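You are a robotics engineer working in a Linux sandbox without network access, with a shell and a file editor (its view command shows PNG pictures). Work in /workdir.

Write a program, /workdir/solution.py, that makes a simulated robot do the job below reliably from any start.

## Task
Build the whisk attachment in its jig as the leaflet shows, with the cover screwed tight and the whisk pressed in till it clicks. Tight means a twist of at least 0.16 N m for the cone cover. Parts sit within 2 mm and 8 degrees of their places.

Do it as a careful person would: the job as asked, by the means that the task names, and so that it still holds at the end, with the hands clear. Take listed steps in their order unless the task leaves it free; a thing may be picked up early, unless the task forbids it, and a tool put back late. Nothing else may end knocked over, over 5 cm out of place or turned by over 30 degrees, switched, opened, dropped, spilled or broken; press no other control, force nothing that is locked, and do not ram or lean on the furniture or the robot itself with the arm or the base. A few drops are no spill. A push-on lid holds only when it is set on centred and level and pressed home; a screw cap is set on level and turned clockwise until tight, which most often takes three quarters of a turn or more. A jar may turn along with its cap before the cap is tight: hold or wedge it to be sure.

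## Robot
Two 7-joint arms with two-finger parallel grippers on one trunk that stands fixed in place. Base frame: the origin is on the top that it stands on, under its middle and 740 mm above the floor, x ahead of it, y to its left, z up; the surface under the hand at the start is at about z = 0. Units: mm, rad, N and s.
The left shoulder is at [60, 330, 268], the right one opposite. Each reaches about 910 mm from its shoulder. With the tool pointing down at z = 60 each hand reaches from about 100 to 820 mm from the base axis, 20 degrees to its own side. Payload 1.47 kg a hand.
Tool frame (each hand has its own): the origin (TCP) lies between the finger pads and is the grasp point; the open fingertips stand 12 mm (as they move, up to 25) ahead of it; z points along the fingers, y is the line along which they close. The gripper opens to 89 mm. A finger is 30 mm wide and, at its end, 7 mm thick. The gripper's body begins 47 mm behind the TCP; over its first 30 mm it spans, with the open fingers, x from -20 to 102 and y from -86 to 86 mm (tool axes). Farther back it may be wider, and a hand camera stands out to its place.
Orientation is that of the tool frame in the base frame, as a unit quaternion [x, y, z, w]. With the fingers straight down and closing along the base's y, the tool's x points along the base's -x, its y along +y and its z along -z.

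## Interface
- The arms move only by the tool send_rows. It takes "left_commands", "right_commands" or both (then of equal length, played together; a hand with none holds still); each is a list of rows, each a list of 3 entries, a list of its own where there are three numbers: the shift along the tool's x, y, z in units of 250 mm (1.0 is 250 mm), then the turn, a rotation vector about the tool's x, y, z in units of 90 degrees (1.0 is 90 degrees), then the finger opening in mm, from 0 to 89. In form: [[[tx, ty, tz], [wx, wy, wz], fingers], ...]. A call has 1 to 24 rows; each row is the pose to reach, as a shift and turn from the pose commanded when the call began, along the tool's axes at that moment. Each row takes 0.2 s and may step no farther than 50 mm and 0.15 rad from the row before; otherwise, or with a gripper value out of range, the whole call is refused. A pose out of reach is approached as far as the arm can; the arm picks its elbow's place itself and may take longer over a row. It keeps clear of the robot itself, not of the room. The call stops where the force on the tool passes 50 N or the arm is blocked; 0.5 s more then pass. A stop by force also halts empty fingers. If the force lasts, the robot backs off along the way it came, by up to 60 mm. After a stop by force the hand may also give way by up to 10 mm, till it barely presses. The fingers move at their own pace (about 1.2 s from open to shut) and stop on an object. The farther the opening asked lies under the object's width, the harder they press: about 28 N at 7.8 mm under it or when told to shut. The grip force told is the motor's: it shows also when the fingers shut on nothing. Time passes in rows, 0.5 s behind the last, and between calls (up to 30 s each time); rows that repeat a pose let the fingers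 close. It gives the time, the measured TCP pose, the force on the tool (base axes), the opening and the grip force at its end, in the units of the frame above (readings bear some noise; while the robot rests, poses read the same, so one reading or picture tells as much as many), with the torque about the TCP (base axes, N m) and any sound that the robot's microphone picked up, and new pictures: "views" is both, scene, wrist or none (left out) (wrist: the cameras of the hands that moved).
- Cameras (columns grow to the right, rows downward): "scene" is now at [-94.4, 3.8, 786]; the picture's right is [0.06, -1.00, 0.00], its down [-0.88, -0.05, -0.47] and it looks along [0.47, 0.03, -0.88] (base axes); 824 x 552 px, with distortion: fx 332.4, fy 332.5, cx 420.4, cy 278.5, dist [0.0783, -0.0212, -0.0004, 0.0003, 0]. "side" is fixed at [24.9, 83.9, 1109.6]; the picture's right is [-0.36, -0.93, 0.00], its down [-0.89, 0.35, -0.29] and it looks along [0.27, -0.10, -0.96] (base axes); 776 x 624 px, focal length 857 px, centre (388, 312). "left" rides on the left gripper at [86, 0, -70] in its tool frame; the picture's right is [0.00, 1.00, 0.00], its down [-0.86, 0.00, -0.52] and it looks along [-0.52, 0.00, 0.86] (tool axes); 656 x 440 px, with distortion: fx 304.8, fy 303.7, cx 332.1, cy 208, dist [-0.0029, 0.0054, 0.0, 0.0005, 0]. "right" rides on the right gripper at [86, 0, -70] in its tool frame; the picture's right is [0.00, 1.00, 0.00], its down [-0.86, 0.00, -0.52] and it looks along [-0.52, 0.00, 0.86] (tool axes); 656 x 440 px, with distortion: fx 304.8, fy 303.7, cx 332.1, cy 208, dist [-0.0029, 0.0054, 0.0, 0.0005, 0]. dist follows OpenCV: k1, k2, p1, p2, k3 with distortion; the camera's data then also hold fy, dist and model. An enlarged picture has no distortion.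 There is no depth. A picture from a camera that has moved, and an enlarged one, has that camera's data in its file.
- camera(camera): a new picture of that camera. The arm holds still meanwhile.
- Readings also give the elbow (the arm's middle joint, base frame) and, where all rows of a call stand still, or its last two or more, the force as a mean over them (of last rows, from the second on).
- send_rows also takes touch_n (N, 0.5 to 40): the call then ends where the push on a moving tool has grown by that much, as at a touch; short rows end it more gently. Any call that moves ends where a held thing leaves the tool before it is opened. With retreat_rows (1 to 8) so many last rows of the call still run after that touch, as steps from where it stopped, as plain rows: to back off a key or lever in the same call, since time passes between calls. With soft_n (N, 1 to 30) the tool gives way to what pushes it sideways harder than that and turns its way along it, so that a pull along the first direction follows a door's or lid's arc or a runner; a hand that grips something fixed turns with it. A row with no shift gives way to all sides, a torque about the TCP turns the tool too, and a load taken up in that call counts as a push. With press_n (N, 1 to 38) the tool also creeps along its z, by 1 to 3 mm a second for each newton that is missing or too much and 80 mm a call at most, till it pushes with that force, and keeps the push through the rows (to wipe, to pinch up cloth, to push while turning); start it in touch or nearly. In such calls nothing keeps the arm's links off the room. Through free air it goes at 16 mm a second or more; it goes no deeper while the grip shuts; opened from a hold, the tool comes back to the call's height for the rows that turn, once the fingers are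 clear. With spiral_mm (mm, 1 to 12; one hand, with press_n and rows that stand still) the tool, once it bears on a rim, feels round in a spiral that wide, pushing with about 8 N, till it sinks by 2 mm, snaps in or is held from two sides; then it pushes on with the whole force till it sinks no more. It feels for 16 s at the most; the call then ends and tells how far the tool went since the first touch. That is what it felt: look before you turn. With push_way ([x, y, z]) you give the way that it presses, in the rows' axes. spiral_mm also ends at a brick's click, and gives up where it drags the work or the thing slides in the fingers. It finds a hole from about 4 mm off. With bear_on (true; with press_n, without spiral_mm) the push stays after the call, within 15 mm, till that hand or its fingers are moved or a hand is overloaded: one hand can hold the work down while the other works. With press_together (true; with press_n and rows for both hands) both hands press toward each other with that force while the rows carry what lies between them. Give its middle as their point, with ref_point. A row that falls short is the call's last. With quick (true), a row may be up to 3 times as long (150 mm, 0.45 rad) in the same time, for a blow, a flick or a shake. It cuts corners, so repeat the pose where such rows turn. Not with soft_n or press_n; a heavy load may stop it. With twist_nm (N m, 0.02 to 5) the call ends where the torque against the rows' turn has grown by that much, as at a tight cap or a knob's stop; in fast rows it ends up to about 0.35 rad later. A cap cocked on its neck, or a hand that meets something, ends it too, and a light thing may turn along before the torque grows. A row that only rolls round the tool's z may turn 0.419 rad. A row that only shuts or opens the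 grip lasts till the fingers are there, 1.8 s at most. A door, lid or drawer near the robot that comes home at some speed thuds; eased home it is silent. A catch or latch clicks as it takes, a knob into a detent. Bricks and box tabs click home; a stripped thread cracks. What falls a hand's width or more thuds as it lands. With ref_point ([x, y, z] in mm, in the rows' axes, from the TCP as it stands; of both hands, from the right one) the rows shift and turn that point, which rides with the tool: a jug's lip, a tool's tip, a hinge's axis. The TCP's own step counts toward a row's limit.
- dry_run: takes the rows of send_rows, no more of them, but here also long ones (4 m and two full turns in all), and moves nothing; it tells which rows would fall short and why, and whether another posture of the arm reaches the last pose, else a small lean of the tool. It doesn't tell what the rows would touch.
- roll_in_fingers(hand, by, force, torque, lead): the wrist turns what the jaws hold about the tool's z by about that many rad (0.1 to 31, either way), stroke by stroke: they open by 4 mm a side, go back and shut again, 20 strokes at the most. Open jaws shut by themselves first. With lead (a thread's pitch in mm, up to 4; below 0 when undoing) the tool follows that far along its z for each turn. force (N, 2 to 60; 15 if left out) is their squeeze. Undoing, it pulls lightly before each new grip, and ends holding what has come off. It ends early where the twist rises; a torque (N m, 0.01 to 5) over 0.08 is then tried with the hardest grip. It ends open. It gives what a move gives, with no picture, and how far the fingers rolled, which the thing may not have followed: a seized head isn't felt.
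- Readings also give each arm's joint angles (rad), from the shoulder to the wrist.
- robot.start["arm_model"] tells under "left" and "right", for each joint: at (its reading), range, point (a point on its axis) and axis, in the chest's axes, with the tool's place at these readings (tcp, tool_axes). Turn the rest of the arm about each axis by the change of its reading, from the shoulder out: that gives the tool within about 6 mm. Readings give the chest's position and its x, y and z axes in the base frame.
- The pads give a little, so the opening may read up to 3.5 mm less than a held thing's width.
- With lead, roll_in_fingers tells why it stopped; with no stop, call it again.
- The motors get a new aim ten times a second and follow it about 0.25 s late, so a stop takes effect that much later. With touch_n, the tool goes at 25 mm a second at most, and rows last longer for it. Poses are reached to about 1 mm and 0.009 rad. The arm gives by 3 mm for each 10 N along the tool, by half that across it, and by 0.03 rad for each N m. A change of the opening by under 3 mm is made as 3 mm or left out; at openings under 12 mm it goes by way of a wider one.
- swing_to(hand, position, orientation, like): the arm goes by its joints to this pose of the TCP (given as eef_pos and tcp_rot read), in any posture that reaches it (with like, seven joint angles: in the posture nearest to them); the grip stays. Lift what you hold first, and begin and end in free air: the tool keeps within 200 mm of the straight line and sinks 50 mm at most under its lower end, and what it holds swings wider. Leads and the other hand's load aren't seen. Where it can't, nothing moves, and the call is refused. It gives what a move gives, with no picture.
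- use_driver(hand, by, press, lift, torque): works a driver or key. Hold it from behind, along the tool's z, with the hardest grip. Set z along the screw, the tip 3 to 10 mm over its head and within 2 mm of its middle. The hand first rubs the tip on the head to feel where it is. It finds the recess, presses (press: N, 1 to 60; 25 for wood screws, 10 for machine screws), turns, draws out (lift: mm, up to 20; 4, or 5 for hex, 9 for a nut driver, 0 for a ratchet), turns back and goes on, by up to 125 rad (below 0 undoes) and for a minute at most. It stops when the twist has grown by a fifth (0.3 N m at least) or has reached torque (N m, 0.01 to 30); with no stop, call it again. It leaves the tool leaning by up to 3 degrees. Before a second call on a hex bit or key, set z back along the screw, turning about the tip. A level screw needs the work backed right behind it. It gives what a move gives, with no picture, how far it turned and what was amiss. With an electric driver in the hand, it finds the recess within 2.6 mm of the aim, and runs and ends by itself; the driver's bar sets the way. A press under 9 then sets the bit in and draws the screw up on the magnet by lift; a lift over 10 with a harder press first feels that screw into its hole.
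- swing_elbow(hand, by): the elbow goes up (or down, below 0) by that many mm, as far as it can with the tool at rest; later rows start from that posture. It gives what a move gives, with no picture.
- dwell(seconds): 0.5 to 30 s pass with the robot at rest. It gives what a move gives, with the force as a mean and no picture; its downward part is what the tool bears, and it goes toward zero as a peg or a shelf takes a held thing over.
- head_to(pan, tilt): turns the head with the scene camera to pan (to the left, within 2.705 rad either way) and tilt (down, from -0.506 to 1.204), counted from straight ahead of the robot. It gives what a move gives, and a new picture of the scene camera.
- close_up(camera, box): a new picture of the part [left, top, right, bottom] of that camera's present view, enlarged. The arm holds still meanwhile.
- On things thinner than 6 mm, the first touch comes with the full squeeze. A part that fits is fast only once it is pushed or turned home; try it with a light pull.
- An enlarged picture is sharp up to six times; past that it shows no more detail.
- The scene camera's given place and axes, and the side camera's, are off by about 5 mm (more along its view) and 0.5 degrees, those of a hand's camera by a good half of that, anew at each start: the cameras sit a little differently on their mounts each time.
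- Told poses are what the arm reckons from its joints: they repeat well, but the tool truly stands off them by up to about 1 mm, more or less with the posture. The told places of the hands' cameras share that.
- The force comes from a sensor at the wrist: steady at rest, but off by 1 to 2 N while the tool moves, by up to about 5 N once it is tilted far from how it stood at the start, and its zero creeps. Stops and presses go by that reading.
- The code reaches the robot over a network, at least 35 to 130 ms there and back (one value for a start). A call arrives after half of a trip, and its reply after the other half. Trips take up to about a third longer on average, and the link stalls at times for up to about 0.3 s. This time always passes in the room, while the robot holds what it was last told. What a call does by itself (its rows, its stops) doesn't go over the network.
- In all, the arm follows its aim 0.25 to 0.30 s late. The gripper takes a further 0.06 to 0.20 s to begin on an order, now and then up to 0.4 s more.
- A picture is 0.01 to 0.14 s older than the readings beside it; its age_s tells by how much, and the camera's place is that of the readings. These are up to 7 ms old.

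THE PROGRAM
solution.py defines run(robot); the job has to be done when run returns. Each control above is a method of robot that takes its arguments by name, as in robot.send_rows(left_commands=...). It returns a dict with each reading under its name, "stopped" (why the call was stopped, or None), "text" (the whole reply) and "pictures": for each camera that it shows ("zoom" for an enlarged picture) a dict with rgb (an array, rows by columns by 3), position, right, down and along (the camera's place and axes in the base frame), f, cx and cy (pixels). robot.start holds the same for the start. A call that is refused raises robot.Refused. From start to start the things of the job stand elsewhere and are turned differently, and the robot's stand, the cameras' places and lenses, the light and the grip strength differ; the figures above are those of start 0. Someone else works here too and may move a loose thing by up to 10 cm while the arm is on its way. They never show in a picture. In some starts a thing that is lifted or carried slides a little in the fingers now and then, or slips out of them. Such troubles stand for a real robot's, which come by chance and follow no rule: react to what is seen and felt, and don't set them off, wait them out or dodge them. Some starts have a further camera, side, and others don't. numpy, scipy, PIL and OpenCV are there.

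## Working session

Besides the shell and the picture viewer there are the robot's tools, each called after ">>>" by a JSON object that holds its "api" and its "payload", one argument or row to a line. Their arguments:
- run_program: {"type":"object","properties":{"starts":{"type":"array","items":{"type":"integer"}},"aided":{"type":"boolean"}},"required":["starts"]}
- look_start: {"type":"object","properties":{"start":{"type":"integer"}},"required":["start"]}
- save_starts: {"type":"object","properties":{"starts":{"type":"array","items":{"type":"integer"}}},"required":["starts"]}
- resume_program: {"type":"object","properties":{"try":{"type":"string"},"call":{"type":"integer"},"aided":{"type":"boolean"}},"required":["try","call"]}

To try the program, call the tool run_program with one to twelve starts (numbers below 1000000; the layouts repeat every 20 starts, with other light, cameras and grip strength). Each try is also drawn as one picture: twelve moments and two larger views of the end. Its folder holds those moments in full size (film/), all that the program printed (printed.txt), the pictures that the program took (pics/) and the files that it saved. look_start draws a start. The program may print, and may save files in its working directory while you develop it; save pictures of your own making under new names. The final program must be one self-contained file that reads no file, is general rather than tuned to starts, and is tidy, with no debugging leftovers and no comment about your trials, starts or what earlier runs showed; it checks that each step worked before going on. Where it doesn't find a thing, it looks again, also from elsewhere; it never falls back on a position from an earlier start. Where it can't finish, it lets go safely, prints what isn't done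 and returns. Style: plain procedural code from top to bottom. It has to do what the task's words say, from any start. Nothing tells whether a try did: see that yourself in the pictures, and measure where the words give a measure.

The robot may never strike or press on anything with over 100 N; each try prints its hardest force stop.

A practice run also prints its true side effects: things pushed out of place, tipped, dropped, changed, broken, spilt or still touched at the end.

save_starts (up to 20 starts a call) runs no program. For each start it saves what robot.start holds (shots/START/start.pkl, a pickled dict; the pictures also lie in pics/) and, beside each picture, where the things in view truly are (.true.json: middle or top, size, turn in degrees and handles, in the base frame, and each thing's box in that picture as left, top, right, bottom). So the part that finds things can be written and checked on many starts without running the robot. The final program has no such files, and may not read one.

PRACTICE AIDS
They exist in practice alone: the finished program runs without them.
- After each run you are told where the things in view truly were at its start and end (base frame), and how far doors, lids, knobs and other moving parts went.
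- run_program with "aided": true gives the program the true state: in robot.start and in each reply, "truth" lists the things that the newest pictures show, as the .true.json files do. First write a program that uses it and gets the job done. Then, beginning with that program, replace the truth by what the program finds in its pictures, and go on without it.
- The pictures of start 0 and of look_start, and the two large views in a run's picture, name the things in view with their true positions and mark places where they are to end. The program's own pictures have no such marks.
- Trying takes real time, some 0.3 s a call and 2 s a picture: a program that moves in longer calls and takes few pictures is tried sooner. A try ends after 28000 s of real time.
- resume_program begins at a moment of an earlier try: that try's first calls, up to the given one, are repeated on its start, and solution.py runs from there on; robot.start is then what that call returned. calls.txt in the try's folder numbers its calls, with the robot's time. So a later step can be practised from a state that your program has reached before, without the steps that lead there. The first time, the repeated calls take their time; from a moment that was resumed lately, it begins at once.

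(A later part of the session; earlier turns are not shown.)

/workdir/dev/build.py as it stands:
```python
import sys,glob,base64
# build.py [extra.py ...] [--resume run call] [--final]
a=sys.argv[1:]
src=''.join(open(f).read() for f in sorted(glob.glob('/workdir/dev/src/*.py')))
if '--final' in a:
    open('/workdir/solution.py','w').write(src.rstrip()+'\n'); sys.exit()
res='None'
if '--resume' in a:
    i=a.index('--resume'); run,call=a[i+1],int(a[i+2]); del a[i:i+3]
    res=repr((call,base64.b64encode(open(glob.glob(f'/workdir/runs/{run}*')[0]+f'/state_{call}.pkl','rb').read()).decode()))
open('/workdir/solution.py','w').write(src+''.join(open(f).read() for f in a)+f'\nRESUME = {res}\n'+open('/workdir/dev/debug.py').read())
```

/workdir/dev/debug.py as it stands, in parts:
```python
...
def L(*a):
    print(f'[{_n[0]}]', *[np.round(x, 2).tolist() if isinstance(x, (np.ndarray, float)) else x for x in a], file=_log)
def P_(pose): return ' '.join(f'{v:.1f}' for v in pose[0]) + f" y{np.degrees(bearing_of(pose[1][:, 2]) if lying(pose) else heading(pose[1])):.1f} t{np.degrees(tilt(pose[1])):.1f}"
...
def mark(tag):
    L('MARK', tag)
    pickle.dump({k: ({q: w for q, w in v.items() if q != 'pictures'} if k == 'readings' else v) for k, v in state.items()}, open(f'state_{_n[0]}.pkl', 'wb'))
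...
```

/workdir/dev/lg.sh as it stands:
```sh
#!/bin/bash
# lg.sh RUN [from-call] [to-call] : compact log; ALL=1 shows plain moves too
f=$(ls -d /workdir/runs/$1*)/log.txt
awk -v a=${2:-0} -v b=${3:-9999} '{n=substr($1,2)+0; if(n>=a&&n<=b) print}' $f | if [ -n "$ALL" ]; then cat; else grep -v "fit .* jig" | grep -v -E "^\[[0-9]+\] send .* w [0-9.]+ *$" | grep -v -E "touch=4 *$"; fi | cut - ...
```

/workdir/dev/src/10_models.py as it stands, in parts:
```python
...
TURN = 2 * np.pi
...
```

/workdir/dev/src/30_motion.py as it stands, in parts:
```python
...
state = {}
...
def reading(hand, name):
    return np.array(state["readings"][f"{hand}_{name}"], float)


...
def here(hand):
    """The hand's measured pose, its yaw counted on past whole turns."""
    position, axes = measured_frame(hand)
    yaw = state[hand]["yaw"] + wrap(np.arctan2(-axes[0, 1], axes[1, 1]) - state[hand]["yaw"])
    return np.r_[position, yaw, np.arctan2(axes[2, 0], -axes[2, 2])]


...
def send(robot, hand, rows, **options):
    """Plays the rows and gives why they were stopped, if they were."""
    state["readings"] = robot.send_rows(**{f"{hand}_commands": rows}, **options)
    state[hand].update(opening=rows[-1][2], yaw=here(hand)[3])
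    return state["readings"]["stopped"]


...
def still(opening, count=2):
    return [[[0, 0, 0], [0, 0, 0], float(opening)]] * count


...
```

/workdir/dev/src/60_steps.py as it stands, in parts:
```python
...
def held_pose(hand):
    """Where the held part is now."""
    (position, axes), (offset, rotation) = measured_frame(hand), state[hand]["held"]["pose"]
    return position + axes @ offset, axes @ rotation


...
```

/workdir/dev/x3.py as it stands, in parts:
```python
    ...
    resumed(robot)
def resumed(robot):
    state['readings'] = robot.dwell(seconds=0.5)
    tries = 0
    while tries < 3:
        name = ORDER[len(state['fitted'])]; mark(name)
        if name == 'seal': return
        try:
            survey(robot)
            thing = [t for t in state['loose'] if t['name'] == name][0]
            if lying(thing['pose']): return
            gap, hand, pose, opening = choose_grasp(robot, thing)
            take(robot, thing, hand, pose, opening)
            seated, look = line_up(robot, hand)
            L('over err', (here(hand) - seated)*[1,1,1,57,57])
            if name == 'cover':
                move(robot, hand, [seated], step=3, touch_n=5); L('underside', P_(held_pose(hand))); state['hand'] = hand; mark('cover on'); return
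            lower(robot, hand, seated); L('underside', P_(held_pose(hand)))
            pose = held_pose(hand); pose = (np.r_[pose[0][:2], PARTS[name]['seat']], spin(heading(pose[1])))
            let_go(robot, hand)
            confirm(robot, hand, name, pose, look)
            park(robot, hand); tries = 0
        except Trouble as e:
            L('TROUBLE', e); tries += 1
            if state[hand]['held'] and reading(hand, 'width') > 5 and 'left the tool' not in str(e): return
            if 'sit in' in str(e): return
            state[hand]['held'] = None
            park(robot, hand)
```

```bash
cd /workdir && ls runs | tail -2; dev/lg.sh 015
```

```text
014_start18
015_start18
[45] dwel r 79.9 329.4 -460.8 319.8 y-74.8 l0.1 F -0.1 -0.2 0.0 T 0.0 w 88.8 secon=0.5 
[45] MARK bush
[48]   fit 1 bush 340.3 -185.0 -0.5 y-0.0 t0.0 s 0.93
[53]   fit 2 bush 410.2 -17.0 44.2 y6.3 t0.9 s 0.89
[54]   fit 3 cup 379.0 0.4 9.2 y146.7 t0.1 s 0.78
[55] over err [-0.32, -0.61, 13.71, 0.08, 0.0]
[56] send r 94.7 379.6 1.3 58.6 y-29.1 l-0.0 F -0.5 -0.1 0.0 T 0.02 w 19.6 touch=7 
[56] underside 379.6 1.2 27.5 y6.8 t0.8
[61]   fit 4 bush 380.0 0.2 24.1 y6.8 t0.4 s 0.96
[62] MARK sun pinion
[65]   fit 5 sun pinion 455.7 -91.7 0.4 y13.7 t0.0 s 0.92
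[70]   fit 6 sun pinion 410.2 -17.3 46.0 y21.0 t0.9 s 0.8
[71]   fit 7 bush 379.9 0.6 24.4 y6.8 t0.0 s 0.88
[72] over err [0.25, -0.51, 18.87, -0.09, -0.14]
[73] send r 118.5 380.0 1.7 63.6 y-29.2 l-0.3 F -1.1 -1.2 4.5 T 0.01 w 12.7 touch=7 
[73] underside 380.4 1.3 18.1 y20.7 t1.5
[78]   fit 8 sun pinion 380.4 1.0 18.1 y20.6 t0.6 s 0.98
[80] MARK carrier
[83]   fit 9 carrier 346.3 117.0 -0.4 y34.1 t0.0 s 0.91
[88]   fit 10 carrier 410.3 17.4 59.0 y27.1 t0.8 s 0.91
[89]   fit 11 bush 379.9 0.2 24.0 y6.8 t0.0 s 0.81
[90] over err [0.11, -0.52, 23.0, 0.13, -0.0]
[91] send l 143.4 379.8 -0.1 57.0 y28.8 l-0.0 F -0.2 -0.9 1.0 T 0.01 w 36.4 touch=7 
[91] underside 379.9 -0.2 30.1 y26.7 t0.8
[96]   fit 12 carrier 379.8 0.4 29.1 y26.3 t0.3 s 0.92
[97] MARK planet
[101]   fit 13 planet 200.4 76.4 -0.1 y20.0 t0.0 s 1.0
[106]   fit 14 planet 391.8 41.6 63.9 y74.1 t1.1 s 0.89
[107]   fit 15 sun pinion 380.1 0.5 17.7 y20.5 t0.0 s 0.96
[107]   fit 16 carrier 380.2 0.5 29.2 y26.5 t0.0 s 0.89
[108] over err [-0.59, 0.24, 19.51, 0.22, 0.04]
[109] send l 168.7 391.3 5.7 72.7 y62.6 l-0.1 F -0.1 -0.3 0.0 T 0.01 w 12.7 touch=7 
[109] underside 392.1 6.2 42.6 y46.3 t0.9
[114]   fit 17 planet 391.6 6.3 36.7 y45.2 t0.1 s 0.94
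[116] MARK planet
[120]   fit 18 planet 265.1 21.6 -0.0 y7.0 t0.0 s 1.0
[125]   fit 19 planet 403.0 16.3 63.4 y-12.7 t1.5 s 0.89
[126]   fit 20 sun pinion 379.4 -0.2 18.1 y21.1 t0.0 s 0.96
[126]   fit 21 carrier 380.5 -0.2 28.8 y27.2 t0.0 s 0.89
[127] over err [-0.1, 0.44, 18.69, -0.39, 0.09]
[128] send l 193.7 369.1 7.8 74.1 y12.5 l0.1 F 0.0 -0.5 0.1 T 0.0 w 12.7 touch=7 
[128] underside 369.1 7.4 42.9 y-16.8 t2.2
[133]   fit 22 planet 369.2 7.8 36.5 y-14.5 t0.1 s 0.92
[135] swin l 203.6 330.0 459.9 319.9 y74.5 l0.0 F 0.1 -0.7 0.1 T 0.0 w 88.8  
[135] MARK planet
[138]   fit 23 planet 390.3 -117.9 -0.1 y36.4 t0.0 s 0.09
[138] TROUBLE the planet isn't where it was seen
[139] MARK planet
[141] dry every row is in reach
[143]   fit 24 planet 345.2 -78.2 -0.1 y15.3 t0.0 s 1.0
[148]   fit 25 planet 403.3 -38.9 63.1 y57.4 t11.0 s 0.9
[149]   fit 26 sun pinion 380.0 1.4 17.7 y21.0 t0.0 s 0.88
[149]   fit 27 carrier 380.7 1.3 28.3 y25.8 t0.1 s 0.91
[150] over err [-0.21, -0.82, 18.44, 0.11, -0.01]
[151] send r 226.6 379.7 -11.7 73.5 y-53.9 l-11.1 F -0.3 0.2 0.5 T 0.01 w 12.7 touch=7 
[151] underside 380.0 -11.3 42.0 y51.6 t0.6
[156]   fit 28 planet 380.0 -11.4 36.0 y51.7 t0.3 s 0.94
[158] swin r 236.7 329.9 -460.1 320.3 y-74.7 l-0.3 F -0.8 0.2 -0.1 T 0.01 w 88.8  
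[158] MARK ring gear
[161]   fit 29 ring gear 319.1 397.0 -0.2 y7.6 t0.0 s 0.99
[167]   fit 30 ring gear 413.7 22.1 63.2 y3.7 t0.5 s 0.94
[168]   fit 31 planet 391.5 7.3 37.0 y45.7 t0.0 s 0.92
[168]   fit 32 planet 368.7 8.5 37.5 y-11.1 t0.0 s 0.88
[168]   fit 33 planet 379.4 -11.9 37.4 y51.6 t0.0 s 0.94
[169] over err [0.22, 0.03, 26.04, 0.13, -0.11]
[170] send l 254.4 380.3 0.6 60.5 y32.6 l-0.1 F 0.2 -1.0 2.8 T 0.01 w 46.4 touch=7 
[170] underside 380.0 0.6 28.6 y4.6 t0.0
[175]   fit 34 ring gear 380.2 0.4 29.1 y4.8 t0.4 s 0.97
[176] MARK spindle
[180]   fit 35 spindle 275.6 -100.8 -0.6 y56.6 t0.2 s 0.77
[185]   fit 36 spindle 394.1 -30.3 62.8 y27.6 t0.7 s 0.8
[186]   fit 37 planet 391.7 7.6 37.1 y45.7 t0.0 s 0.93
[186]   fit 38 planet 369.5 9.0 37.2 y-10.8 t0.0 s 0.88
[186]   fit 39 planet 380.0 -11.3 37.3 y51.6 t0.0 s 0.9
[187] over err [0.11, -0.41, 8.09, 0.14, -0.1]
[188] send r 279.1 380.4 2.0 92.7 y-65.6 l-0.1 F -1.4 -1.7 1.6 T 0.02 w 11.6 touch=7 
[188] underside 380.6 1.8 45.9 y27.4 t0.8
[193]   fit 40 spindle 380.5 1.9 46.1 y27.3 t0.5 s 0.81
[195] MARK spacer
[198]   fit 41 spacer 229.6 -46.4 -0.4 y0.0 t0.0 s 0.83
[203]   fit 42 spacer 411.3 -14.1 99.4 y7.4 t2.3 s 0.79
[204]   fit 43 spindle 380.3 1.7 45.6 y27.4 t0.2 s 0.84
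[205] over err [-0.29, 0.05, 36.16, 0.14, 0.22]
[206] send r 306.6 380.1 1.7 81.8 y-28.8 l0.2 F -1.1 -0.3 3.4 T 0.0 w 17.6 touch=7 
[206] underside 380.4 1.8 54.2 y7.4 t2.2
[211]   fit 44 spacer 381.0 2.2 53.5 y7.4 t0.5 s 0.94
[214] swin r 318.6 330.2 -459.8 319.8 y-74.6 l0.1 F -0.6 -0.1 0.0 T 0.01 w 88.8  
[214] MARK bearing
[218]   fit 45 bearing 490.2 -8.9 0.3 y-0.0 t0.1 s 0.91
[223]   fit 46 bearing 411.2 -14.7 97.9 y7.1 t0.5 s 0.87
[224]   fit 47 spindle 381.1 2.0 46.1 y27.2 t0.2 s 0.83
[225] over err [-0.79, 0.09, 28.32, 0.02, -0.22]
[226] send r 335.7 381.5 2.1 90.3 y-29.0 l-0.2 F 0.0 -0.4 0.9 T 0.01 w 21.6 touch=7 stopped in row 10 (right hand): TOUCH
[226] underside 381.7 2.2 62.5 y7.1 t0.8
[231]   fit 48 bearing 381.4 1.7 62.7 y7.1 t0.4 s 0.89
[233] MARK cover
[235] dry every row is in reach
[237]   fit 49 cover 297.0 234.8 -0.5 y0.0 t0.1 s 0.89
[243]   fit 50 cover 379.4 -43.9 98.8 y-128.4 t0.6 s 0.86
[244]   fit 51 spindle 380.2 1.3 46.2 y27.1 t0.1 s 0.82
[245] over err [-0.31, -0.12, 68.4, 0.18, 0.08]
[246] send l 370.6 379.8 0.6 62.0 y-92.8 l-0.2 F -0.9 -2.5 0.7 T 0.01 w 58.4 touch=5 stopped in row 22 (left hand): TOUCH
[246] underside 379.6 0.7 29.7 y-128.8 t0.9
[246] MARK cover on
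```

```bash
cd /workdir
tail -2 runs/015_start18/calls.txt; head -2 runs/015_start18/calls.txt
python3 - <<'E'
s=open('dev/x3.py').read()
s=s[:s.index("def resumed(")]+'''def resumed(robot):
    state['readings'] = robot.dwell(seconds=0.5); hand = state['hand']
    pivot = state[hand]['held']['pose'][0].tolist()
    def turn(n, rate, **kw):
        rows = [[[0, 0, 0], [0, 0, (k + 1)*rate/(TURN/4)], 0] for k in range(n)]
        return send(robot, hand, rows, ref_point=pivot, **kw)
    for k in range(14):
        st = turn(4, 0.1, press_n=5, twist_nm=0.22); L('underside', P_(held_pose(hand)), reading(hand, 'wrist_torque'), reading(hand, 'joint angles')[6])
        if st or abs(reading(hand, 'joint angles')[6]) > 2.6: break
    mark('turned')
    robot.camera(camera='left')
'''
open('dev/x4.py','w').write(s)
E
python3 dev/build.py dev/x4.py --resume 015 246
```

```text
245 365.6 s send_rows
246 370.6 s send_rows
1 2.8 s send_rows
2 3.9 s swing_to
```

>>> {"api": "resume_program", "payload": {
  "try": "015_start18",
  "call": 246
}}

```text
start 18: the program ran to its end; ended at 391 s after 16 calls; force stops 0; side effects: wg cover is still touched; picture: runs/016_start18/film.png
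truly, at the start (base frame, mm): gearbox cup middle [436.0, 118.0, 12.0], turned -160.0 degrees; wide bush middle [340.0, -185.0, 4.0], turned 43.0 degrees; sun pinion middle [456.0, -92.0, 15.0], turned -46.0 degrees; planet carrier middle [346.0, 117.0, 11.0], turned 64.0 degrees; planet gear middle [201.0, 77.0, 5.0], turned -55.0 degrees; planet gear middle [265.0, 22.0, 5.0], turned 112.0 degrees; planet gear middle [376.0, -123.0, 5.0], turned 91.0 degrees; ring gear middle [320.0, 397.0, 9.0], turned 143.0 degrees; output spindle middle [276.0, -100.0, 20.0], turned 86.0 degrees; spacer middle [230.0, -47.0, 4.0], turned -106.0 degrees; spindle bearing middle [490.0, -10.0, 4.0], turned -85.0 degrees; cone cover middle [298.0, 235.0, 26.0], turned -150.0 degrees; splash seal middle [282.0, 61.0, 4.0], turned 25.0 degrees; balloon whisk middle [265.0, -365.0, 15.0], turned -106.0 degrees; whisk holder middle [450.0, -200.0, 8.0], turned -90.0 degrees; leaflet middle [628.0, 17.0, 133.0], turned -89.0 degrees
truly, at the end (base frame, mm): gearbox cup middle [380.0, 1.0, 20.0], turned -91.0 degrees; wide bush middle [380.0, 1.0, 28.0], turned 47.0 degrees; sun pinion middle [381.0, 1.0, 32.0], turned -39.0 degrees; planet carrier middle [381.0, 1.0, 40.0], turned 56.0 degrees; planet gear middle [392.0, 7.0, 42.0], turned -32.0 degrees; planet gear middle [370.0, 9.0, 42.0], turned 92.0 degrees; planet gear middle [380.0, -12.0, 42.0], turned 125.0 degrees; ring gear middle [380.0, 1.0, 38.0], turned 138.0 degrees; output spindle middle [381.0, 1.0, 67.0], turned 56.0 degrees; spacer middle [381.0, 1.0, 59.0], turned -102.0 degrees; spindle bearing middle [381.0, 1.0, 67.0], turned -79.0 degrees; cone cover middle [380.0, 1.0, 53.0], turned 120.0 degrees;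 splash seal middle [282.0, 61.0, 4.0], turned 25.0 degrees; balloon whisk middle [265.0, -365.0, 15.0], turned -106.0 degrees; whisk holder middle [450.0, -200.0, 8.0], turned -90.0 degrees; leaflet middle [628.0, 17.0, 133.0], turned -89.0 degrees
```

```bash
cd /workdir && W=330 dev/lg.sh 016
```

```text
[247] dwel r 371.7 329.8 -460.1 321.1 y-74.7 l0.0 F -0.5 0.3 0.3 T 0.01 w 88.8 secon=0.5 
[248] send l 373.1 379.8 0.4 61.7 y-115.5 l-0.2 F -3.1 -1.6 4.2 T 0.03 w 58.4 press=5 twist=0.22 
[248] underside 379.7 0.6 29.4 y-151.5 t1.0 [0.12, 0.12, 0.03] 2.37
[249] send l 374.5 379.8 0.4 61.5 y-138.7 l0.0 F -2.2 -1.2 5.1 T 0.02 w 58.4 press=5 twist=0.22 
[249] underside 379.8 0.7 29.2 y-174.7 t0.7 [0.12, 0.12, 0.02] 2.03
[250] send l 375.9 379.9 0.4 61.1 y-161.4 l0.0 F -3.7 -1.0 5.5 T 0.03 w 58.4 press=5 twist=0.22 
[250] underside 380.0 0.8 28.8 y162.6 t0.6 [0.1, -0.06, 0.03] 1.68
[251] send l 377.3 379.8 0.7 61.0 y176.0 l-0.1 F -3.9 0.6 6.3 T 0.04 w 58.4 press=5 twist=0.22 
[251] underside 380.0 1.0 28.7 y140.0 t0.8 [0.12, -0.07, 0.04] 1.34
[252] send l 378.6 379.6 0.8 60.8 y152.5 l0.4 F -2.0 -0.7 3.6 T 0.04 w 58.4 press=5 twist=0.22 
[252] underside 380.1 0.8 28.5 y116.5 t0.5 [0.08, -0.07, 0.04] 0.97
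[253] send l 380.0 379.6 1.0 60.6 y129.8 l0.3 F -2.5 0.4 6.0 T 0.03 w 58.4 press=5 twist=0.22 
[253] underside 380.0 0.9 28.3 y93.8 t0.5 [0.11, -0.02, 0.03] 0.61
[254] send l 381.5 379.8 1.1 60.4 y106.8 l0.3 F -2.2 -2.0 4.9 T 0.01 w 58.4 press=5 twist=0.22 
[254] underside 380.1 0.8 28.1 y70.8 t0.5 [0.05, -0.04, 0.01] 0.24
[255] send l 382.9 379.9 1.1 60.3 y83.8 l0.2 F -1.8 -1.6 5.3 T 0.03 w 58.4 press=5 twist=0.22 
[255] underside 380.1 0.8 28.0 y47.8 t0.6 [0.06, -0.02, 0.03] -0.14
[256] send l 384.3 380.0 1.1 60.1 y60.8 l0.4 F -1.6 -2.4 4.3 T 0.02 w 58.4 press=5 twist=0.22 
[256] underside 380.0 0.6 27.8 y24.8 t0.4 [0.11, -0.05, 0.02] -0.53
[257] send l 385.7 380.0 1.0 60.1 y38.2 l0.3 F -1.3 -2.8 3.1 T 0.04 w 58.4 press=5 twist=0.22 
[257] underside 379.9 0.5 27.8 y2.2 t0.4 [0.08, -0.06, 0.04] -0.91
[258] send l 387.1 380.1 0.8 59.8 y15.3 l0.1 F -2.6 -1.4 4.8 T 0.04 w 58.4 press=5 twist=0.22 
[258] underside 379.9 0.3 27.5 y-20.7 t0.5 [0.13, 0.05, 0.04] -1.29
[259] send l 388.5 380.0 0.9 59.7 y-7.6 l-0.1 F -1.8 -2.7 2.7 T 0.03 w 58.4 press=5 twist=0.22 
[259] underside 379.8 0.5 27.4 y-43.6 t0.7 [0.06, -0.07, 0.03] -1.68
[260] send l 389.8 380.2 0.9 59.5 y-30.7 l-0.1 F -3.9 -1.0 5.0 T 0.04 w 58.4 press=5 twist=0.22 
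[260] underside 379.8 0.7 27.2 y-66.7 t0.7 [0.08, -0.1, 0.04] -2.08
[261] send l 391.2 380.0 0.8 59.3 y-53.6 l-0.2 F -3.7 -1.4 5.5 T 0.04 w 58.4 press=5 twist=0.22 
[261] underside 379.6 0.6 27.0 y-89.6 t0.7 [0.1, -0.07, 0.04] -2.47
[261] MARK turned
```

```bash
cd /workdir && python3 - <<'E'
s=open('dev/x3.py').read()
s=s[:s.index("def resumed(")]+'''def resumed(robot):
    state['readings'] = robot.dwell(seconds=0.5); hand = state['hand']
    for k in range(3):
        state['readings'] = robot.roll_in_fingers(hand=hand, by=12, force=25, torque=0.25, lead=3)
        L(reading(hand, 'wrist_torque'), reading(hand, 'joint angles')[6], list(state['readings']))
        if state['readings']['stopped']: break
    mark('turned')
    robot.camera(camera='left')
'''
open('dev/x4.py','w').write(s)
E
python3 dev/build.py dev/x4.py --resume 015 246
```

```text
(no output)
```

>>> {"api": "resume_program", "payload": {
  "try": "015_start18",
  "call": 246
}}

```text
start 18: the program ran to its end; ended at 428 s after 4 calls; force stops 0; side effects: none; picture: runs/017_start18/film.png
truly, at the start (base frame, mm): gearbox cup middle [436.0, 118.0, 12.0], turned -160.0 degrees; wide bush middle [340.0, -185.0, 4.0], turned 43.0 degrees; sun pinion middle [456.0, -92.0, 15.0], turned -46.0 degrees; planet carrier middle [346.0, 117.0, 11.0], turned 64.0 degrees; planet gear middle [201.0, 77.0, 5.0], turned -55.0 degrees; planet gear middle [265.0, 22.0, 5.0], turned 112.0 degrees; planet gear middle [376.0, -123.0, 5.0], turned 91.0 degrees; ring gear middle [320.0, 397.0, 9.0], turned 143.0 degrees; output spindle middle [276.0, -100.0, 20.0], turned 86.0 degrees; spacer middle [230.0, -47.0, 4.0], turned -106.0 degrees; spindle bearing middle [490.0, -10.0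, 4.0], turned -85.0 degrees; cone cover middle [298.0, 235.0, 26.0], turned -150.0 degrees; splash seal middle [282.0, 61.0, 4.0], turned 25.0 degrees; balloon whisk middle [265.0, -365.0, 15.0], turned -106.0 degrees; whisk holder middle [450.0, -200.0, 8.0], turned -90.0 degrees; leaflet middle [628.0, 17.0, 133.0], turned -89.0 degrees
truly, at the end (base frame, mm): gearbox cup middle [380.0, 0.0, 20.0], turned -89.0 degrees; ring gear middle [380.0, 1.0, 38.0], turned 140.0 degrees; output spindle middle [381.0, 1.0, 67.0], turned 58.0 degrees; cone cover middle [380.0, 0.0, 50.0], turned 82.0 degrees; splash seal middle [282.0, 61.0, 4.0], turned 25.0 degrees; balloon whisk middle [265.0, -365.0, 15.0], turned -106.0 degrees; whisk holder middle [450.0, -200.0, 8.0], turned -90.0 degrees; leaflet middle [628.0, 17.0, 133.0], turned -89.0 degrees
```

```bash
cd /workdir && W=700 dev/lg.sh 017
```

```text
[247] dwel r 371.7 329.8 -460.1 321.1 y-74.7 l0.0 F -0.5 0.3 0.3 T 0.01 w 88.8 secon=0.5 
[248] roll l 414.8 379.7 0.8 57.0 y119.2 l0.1 F -0.8 -0.1 0.1 T 0.0 w 72.8 by=12 force=25 torqu=0.25 lead=3 fingers rolled: 12.008 | strokes: 5
[248] [0.01, -0.12, 0.0] 0.37 ['stopped', 'text', 'time_s', 'left_eef_pos', 'left_tcp_rot', 'left_wrist_force', 'left_mean force', 'left_wrist_torque', 'left_width', 'left_grasp_force', 'left_joint angles', 'left_elbow', 'right_eef_pos', 'right_tcp_rot', 'right_wrist_force', 'right_mean force', 'right_wrist_torque', 'right_width', 'right_grasp_force', 'right_joint angles', 'right_elbow', 'chest position', 'chest axes', 'head pan, tilt', 'fingers rolled', 'strokes', 'pictures']
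[249] roll l 427.9 379.8 0.4 56.8 y86.6 l0.2 F -0.6 -0.2 0.2 T 0.0 w 72.8 by=12 force=25 torqu=0.25 lead=3 fingers rolled: 0.367 | strokes: 2 | stopped: the twist at the wrist rose to the torque asked for
[249] [0.03, -0.1, 0.0] -0.15 ['stopped', 'text', 'time_s', 'left_eef_pos', 'left_tcp_rot', 'left_wrist_force', 'left_mean force', 'left_wrist_torque', 'left_width', 'left_grasp_force', 'left_joint angles', 'left_elbow', 'right_eef_pos', 'right_tcp_rot', 'right_wrist_force', 'right_mean force', 'right_wrist_torque', 'right_width', 'right_grasp_force', 'right_joint angles', 'right_elbow', 'chest position', 'chest axes', 'head pan, tilt', 'fingers rolled', 'strokes', 'pictures']
[249] MARK turned
```

```bash
cd /workdir && python3 - <<'E'
s=open('dev/x3.py').read()
s=s[:s.index("def resumed(")]+'''def resumed(robot):
    state['readings'] = robot.dwell(seconds=0.5); hand = state['hand']
    def roll(angle, rate, opening, **kw):
        n = int(np.ceil(abs(angle)/rate)); state[hand]['yaw'] = here(hand)[3] - angle/2
        return send(robot, hand, [[[0, 0, 0], [0, 0, (k + 1)*angle/n/(TURN/4)], opening] for k in range(n)], **kw)
    t = time.time()
    for k in range(2):
        roll(5.0, 0.4, 0, press_n=5, twist_nm=0.15); L(reading(hand, 'joint angles')[6], time.time() - t)
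        send(robot, hand, still(66, 1)); roll(-5.0, 0.41, 66); send(robot, hand, still(0, 1))
    roll(1.8, 0.4, 0, press_n=5, twist_nm=0.15); L(time.time() - t)
    for k in range(16):
        roll(0.1, 0.05, 0, press_n=5)
        if 'crack' in state['readings']['text'] or reading(hand, 'wrist_torque')[2] > 1.6: break
    L(time.time() - t)
'''
open('dev/x4.py','w').write(s)
E
python3 dev/build.py dev/x4.py --resume 015 246
```

```text
(no output)
```

>>> {"api": "resume_program", "payload": {
  "try": "015_start18",
  "call": 246
}}

```text
start 18: the program ran to its end; ended at 408 s after 26 calls; force stops 0; side effects: wg cover is still touched; picture: runs/018_start18/film.png
truly, at the start (base frame, mm): gearbox cup middle [436.0, 118.0, 12.0], turned -160.0 degrees; wide bush middle [340.0, -185.0, 4.0], turned 43.0 degrees; sun pinion middle [456.0, -92.0, 15.0], turned -46.0 degrees; planet carrier middle [346.0, 117.0, 11.0], turned 64.0 degrees; planet gear middle [201.0, 77.0, 5.0], turned -55.0 degrees; planet gear middle [265.0, 22.0, 5.0], turned 112.0 degrees; planet gear middle [376.0, -123.0, 5.0], turned 91.0 degrees; ring gear middle [320.0, 397.0, 9.0], turned 143.0 degrees; output spindle middle [276.0, -100.0, 20.0], turned 86.0 degrees; spacer middle [230.0, -47.0, 4.0], turned -106.0 degrees; spindle bearing middle [490.0, -10.0, 4.0], turned -85.0 degrees; cone cover middle [298.0, 235.0, 26.0], turned -150.0 degrees; splash seal middle [282.0, 61.0, 4.0], turned 25.0 degrees; balloon whisk middle [265.0, -365.0, 15.0], turned -106.0 degrees; whisk holder middle [450.0, -200.0, 8.0], turned -90.0 degrees; leaflet middle [628.0, 17.0, 133.0], turned -89.0 degrees
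truly, at the end (base frame, mm): gearbox cup middle [380.0, 1.0, 20.0], turned -92.0 degrees; planet carrier middle [381.0, 1.0, 40.0], turned 56.0 degrees; planet gear middle [392.0, 7.0, 42.0], turned -32.0 degrees; planet gear middle [370.0, 9.0, 42.0], turned 91.0 degrees; ring gear middle [380.0, 1.0, 38.0], turned 138.0 degrees; output spindle middle [381.0, 1.0, 67.0], turned 56.0 degrees; cone cover middle [380.0, 1.0, 50.0], turned 79.0 degrees; splash seal middle [282.0, 61.0, 4.0], turned 25.0 degrees; balloon whisk middle [265.0, -365.0, 15.0], turned -106.0 degrees; whisk holder middle [450.0, -200.0, 8.0], turned -90.0 degrees; leaflet middle [628.0, 17.0, 133.0], turned -89.0 degrees
```

```bash
cd /workdir && ALL=1 W=300 dev/lg.sh 018
```

```text
[247] dwel r 371.7 329.8 -460.1 321.1 y-74.7 l0.0 F -0.5 0.3 0.3 T 0.01 w 88.8 secon=0.5 
[248] send l 375.2 380.1 1.0 59.4 y-19.5 l-0.1 F -2.2 -2.6 2.3 T 0.03 w 58.4 press=5 twist=0.15 
[248] -1.88 50.56
[249] send l 376.3 380.8 1.0 57.9 y-19.0 l-0.0 F -0.6 -0.4 0.3 T 0.0 w 65.7  
[250] send l 379.5 381.0 0.8 58.8 y-92.4 l0.0 F -1.0 -0.5 0.3 T 0.01 w 65.7  
[251] send l 381.2 380.2 0.7 58.1 y-92.6 l-0.1 F -4.5 -0.3 4.5 T 0.01 w 58.4  
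[252] send l 384.7 380.1 0.6 55.9 y-19.3 l0.2 F -3.9 1.0 4.7 T 0.03 w 58.4 press=5 twist=0.15 
[252] -1.88 133.62
[253] send l 386.1 380.2 0.6 55.9 y-19.5 l0.1 F -0.5 -0.2 0.2 T 0.0 w 66.0  
[254] send l 389.3 380.9 1.4 54.5 y-92.5 l0.2 F -0.4 0.0 0.4 T 0.0 w 66.0  
[255] send l 391.0 380.3 1.1 54.4 y-92.8 l0.2 F -3.2 1.0 1.5 T 0.0 w 58.8  
[256] send l 392.6 380.9 0.2 53.5 y164.1 l-0.0 F -2.5 -0.6 4.4 T 0.04 w 58.8 press=5 twist=0.15 
[256] 185.59
[257] send l 393.7 380.9 0.1 53.5 y158.2 l0.0 F -2.8 -0.5 5.0 T 0.04 w 58.8 press=5 
[258] send l 394.6 380.9 0.0 53.4 y152.5 l0.0 F -2.5 -0.7 4.4 T 0.03 w 58.8 press=5 
[259] send l 395.6 380.8 0.0 53.4 y147.0 l0.0 F -2.9 -0.8 4.4 T 0.05 w 58.8 press=5 
[260] send l 396.6 380.6 -0.1 53.3 y141.2 l0.0 F -2.6 -0.3 4.4 T 0.11 w 58.8 press=5 
[261] send l 397.6 380.5 -0.1 53.3 y135.6 l0.1 F -2.3 -0.8 4.7 T 0.17 w 58.8 press=5 
[262] send l 398.6 380.5 -0.2 53.3 y130.2 l0.2 F -2.7 -0.6 4.3 T 0.23 w 58.8 press=5 
[263] send l 399.6 380.4 -0.3 53.2 y124.5 l0.1 F -3.1 0.4 7.0 T 0.28 w 58.8 press=5 
[264] send l 400.6 380.5 -0.3 53.3 y118.8 l0.2 F -3.3 -1.2 4.2 T 0.34 w 58.8 press=5 
[265] send l 401.5 380.7 -0.8 53.0 y113.3 l0.5 F -3.2 -2.9 3.8 T 0.53 w 58.8 press=5 
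[266] send l 402.5 380.1 -0.0 52.5 y107.8 l0.5 F -3.6 -1.4 4.5 T 0.58 w 58.4 press=5 
[267] send l 403.5 380.2 -1.3 52.2 y102.3 l0.4 F -3.6 -2.7 5.2 T 0.76 w 58.4 press=5 
[268] send l 404.5 379.9 -0.4 51.6 y95.9 l0.2 F -4.5 -1.1 5.8 T 0.5 w 58.8 press=5 
[269] send l 405.5 379.9 -0.0 51.3 y90.2 l0.1 F -3.9 -0.7 4.8 T 0.36 w 58.4 press=5 
[270] send l 406.5 379.7 -1.7 51.3 y85.4 l0.5 F -3.5 -4.5 3.0 T 0.76 w 58.4 press=5 
[271] send l 407.4 379.7 0.4 50.8 y79.0 l0.5 F -4.4 0.2 5.1 T 0.59 w 58.8 press=5 
[272] send l 408.4 379.5 -0.1 50.4 y73.1 l0.5 F -4.6 -0.8 4.4 T 0.38 w 58.4 press=5 
[272] 399.7
```

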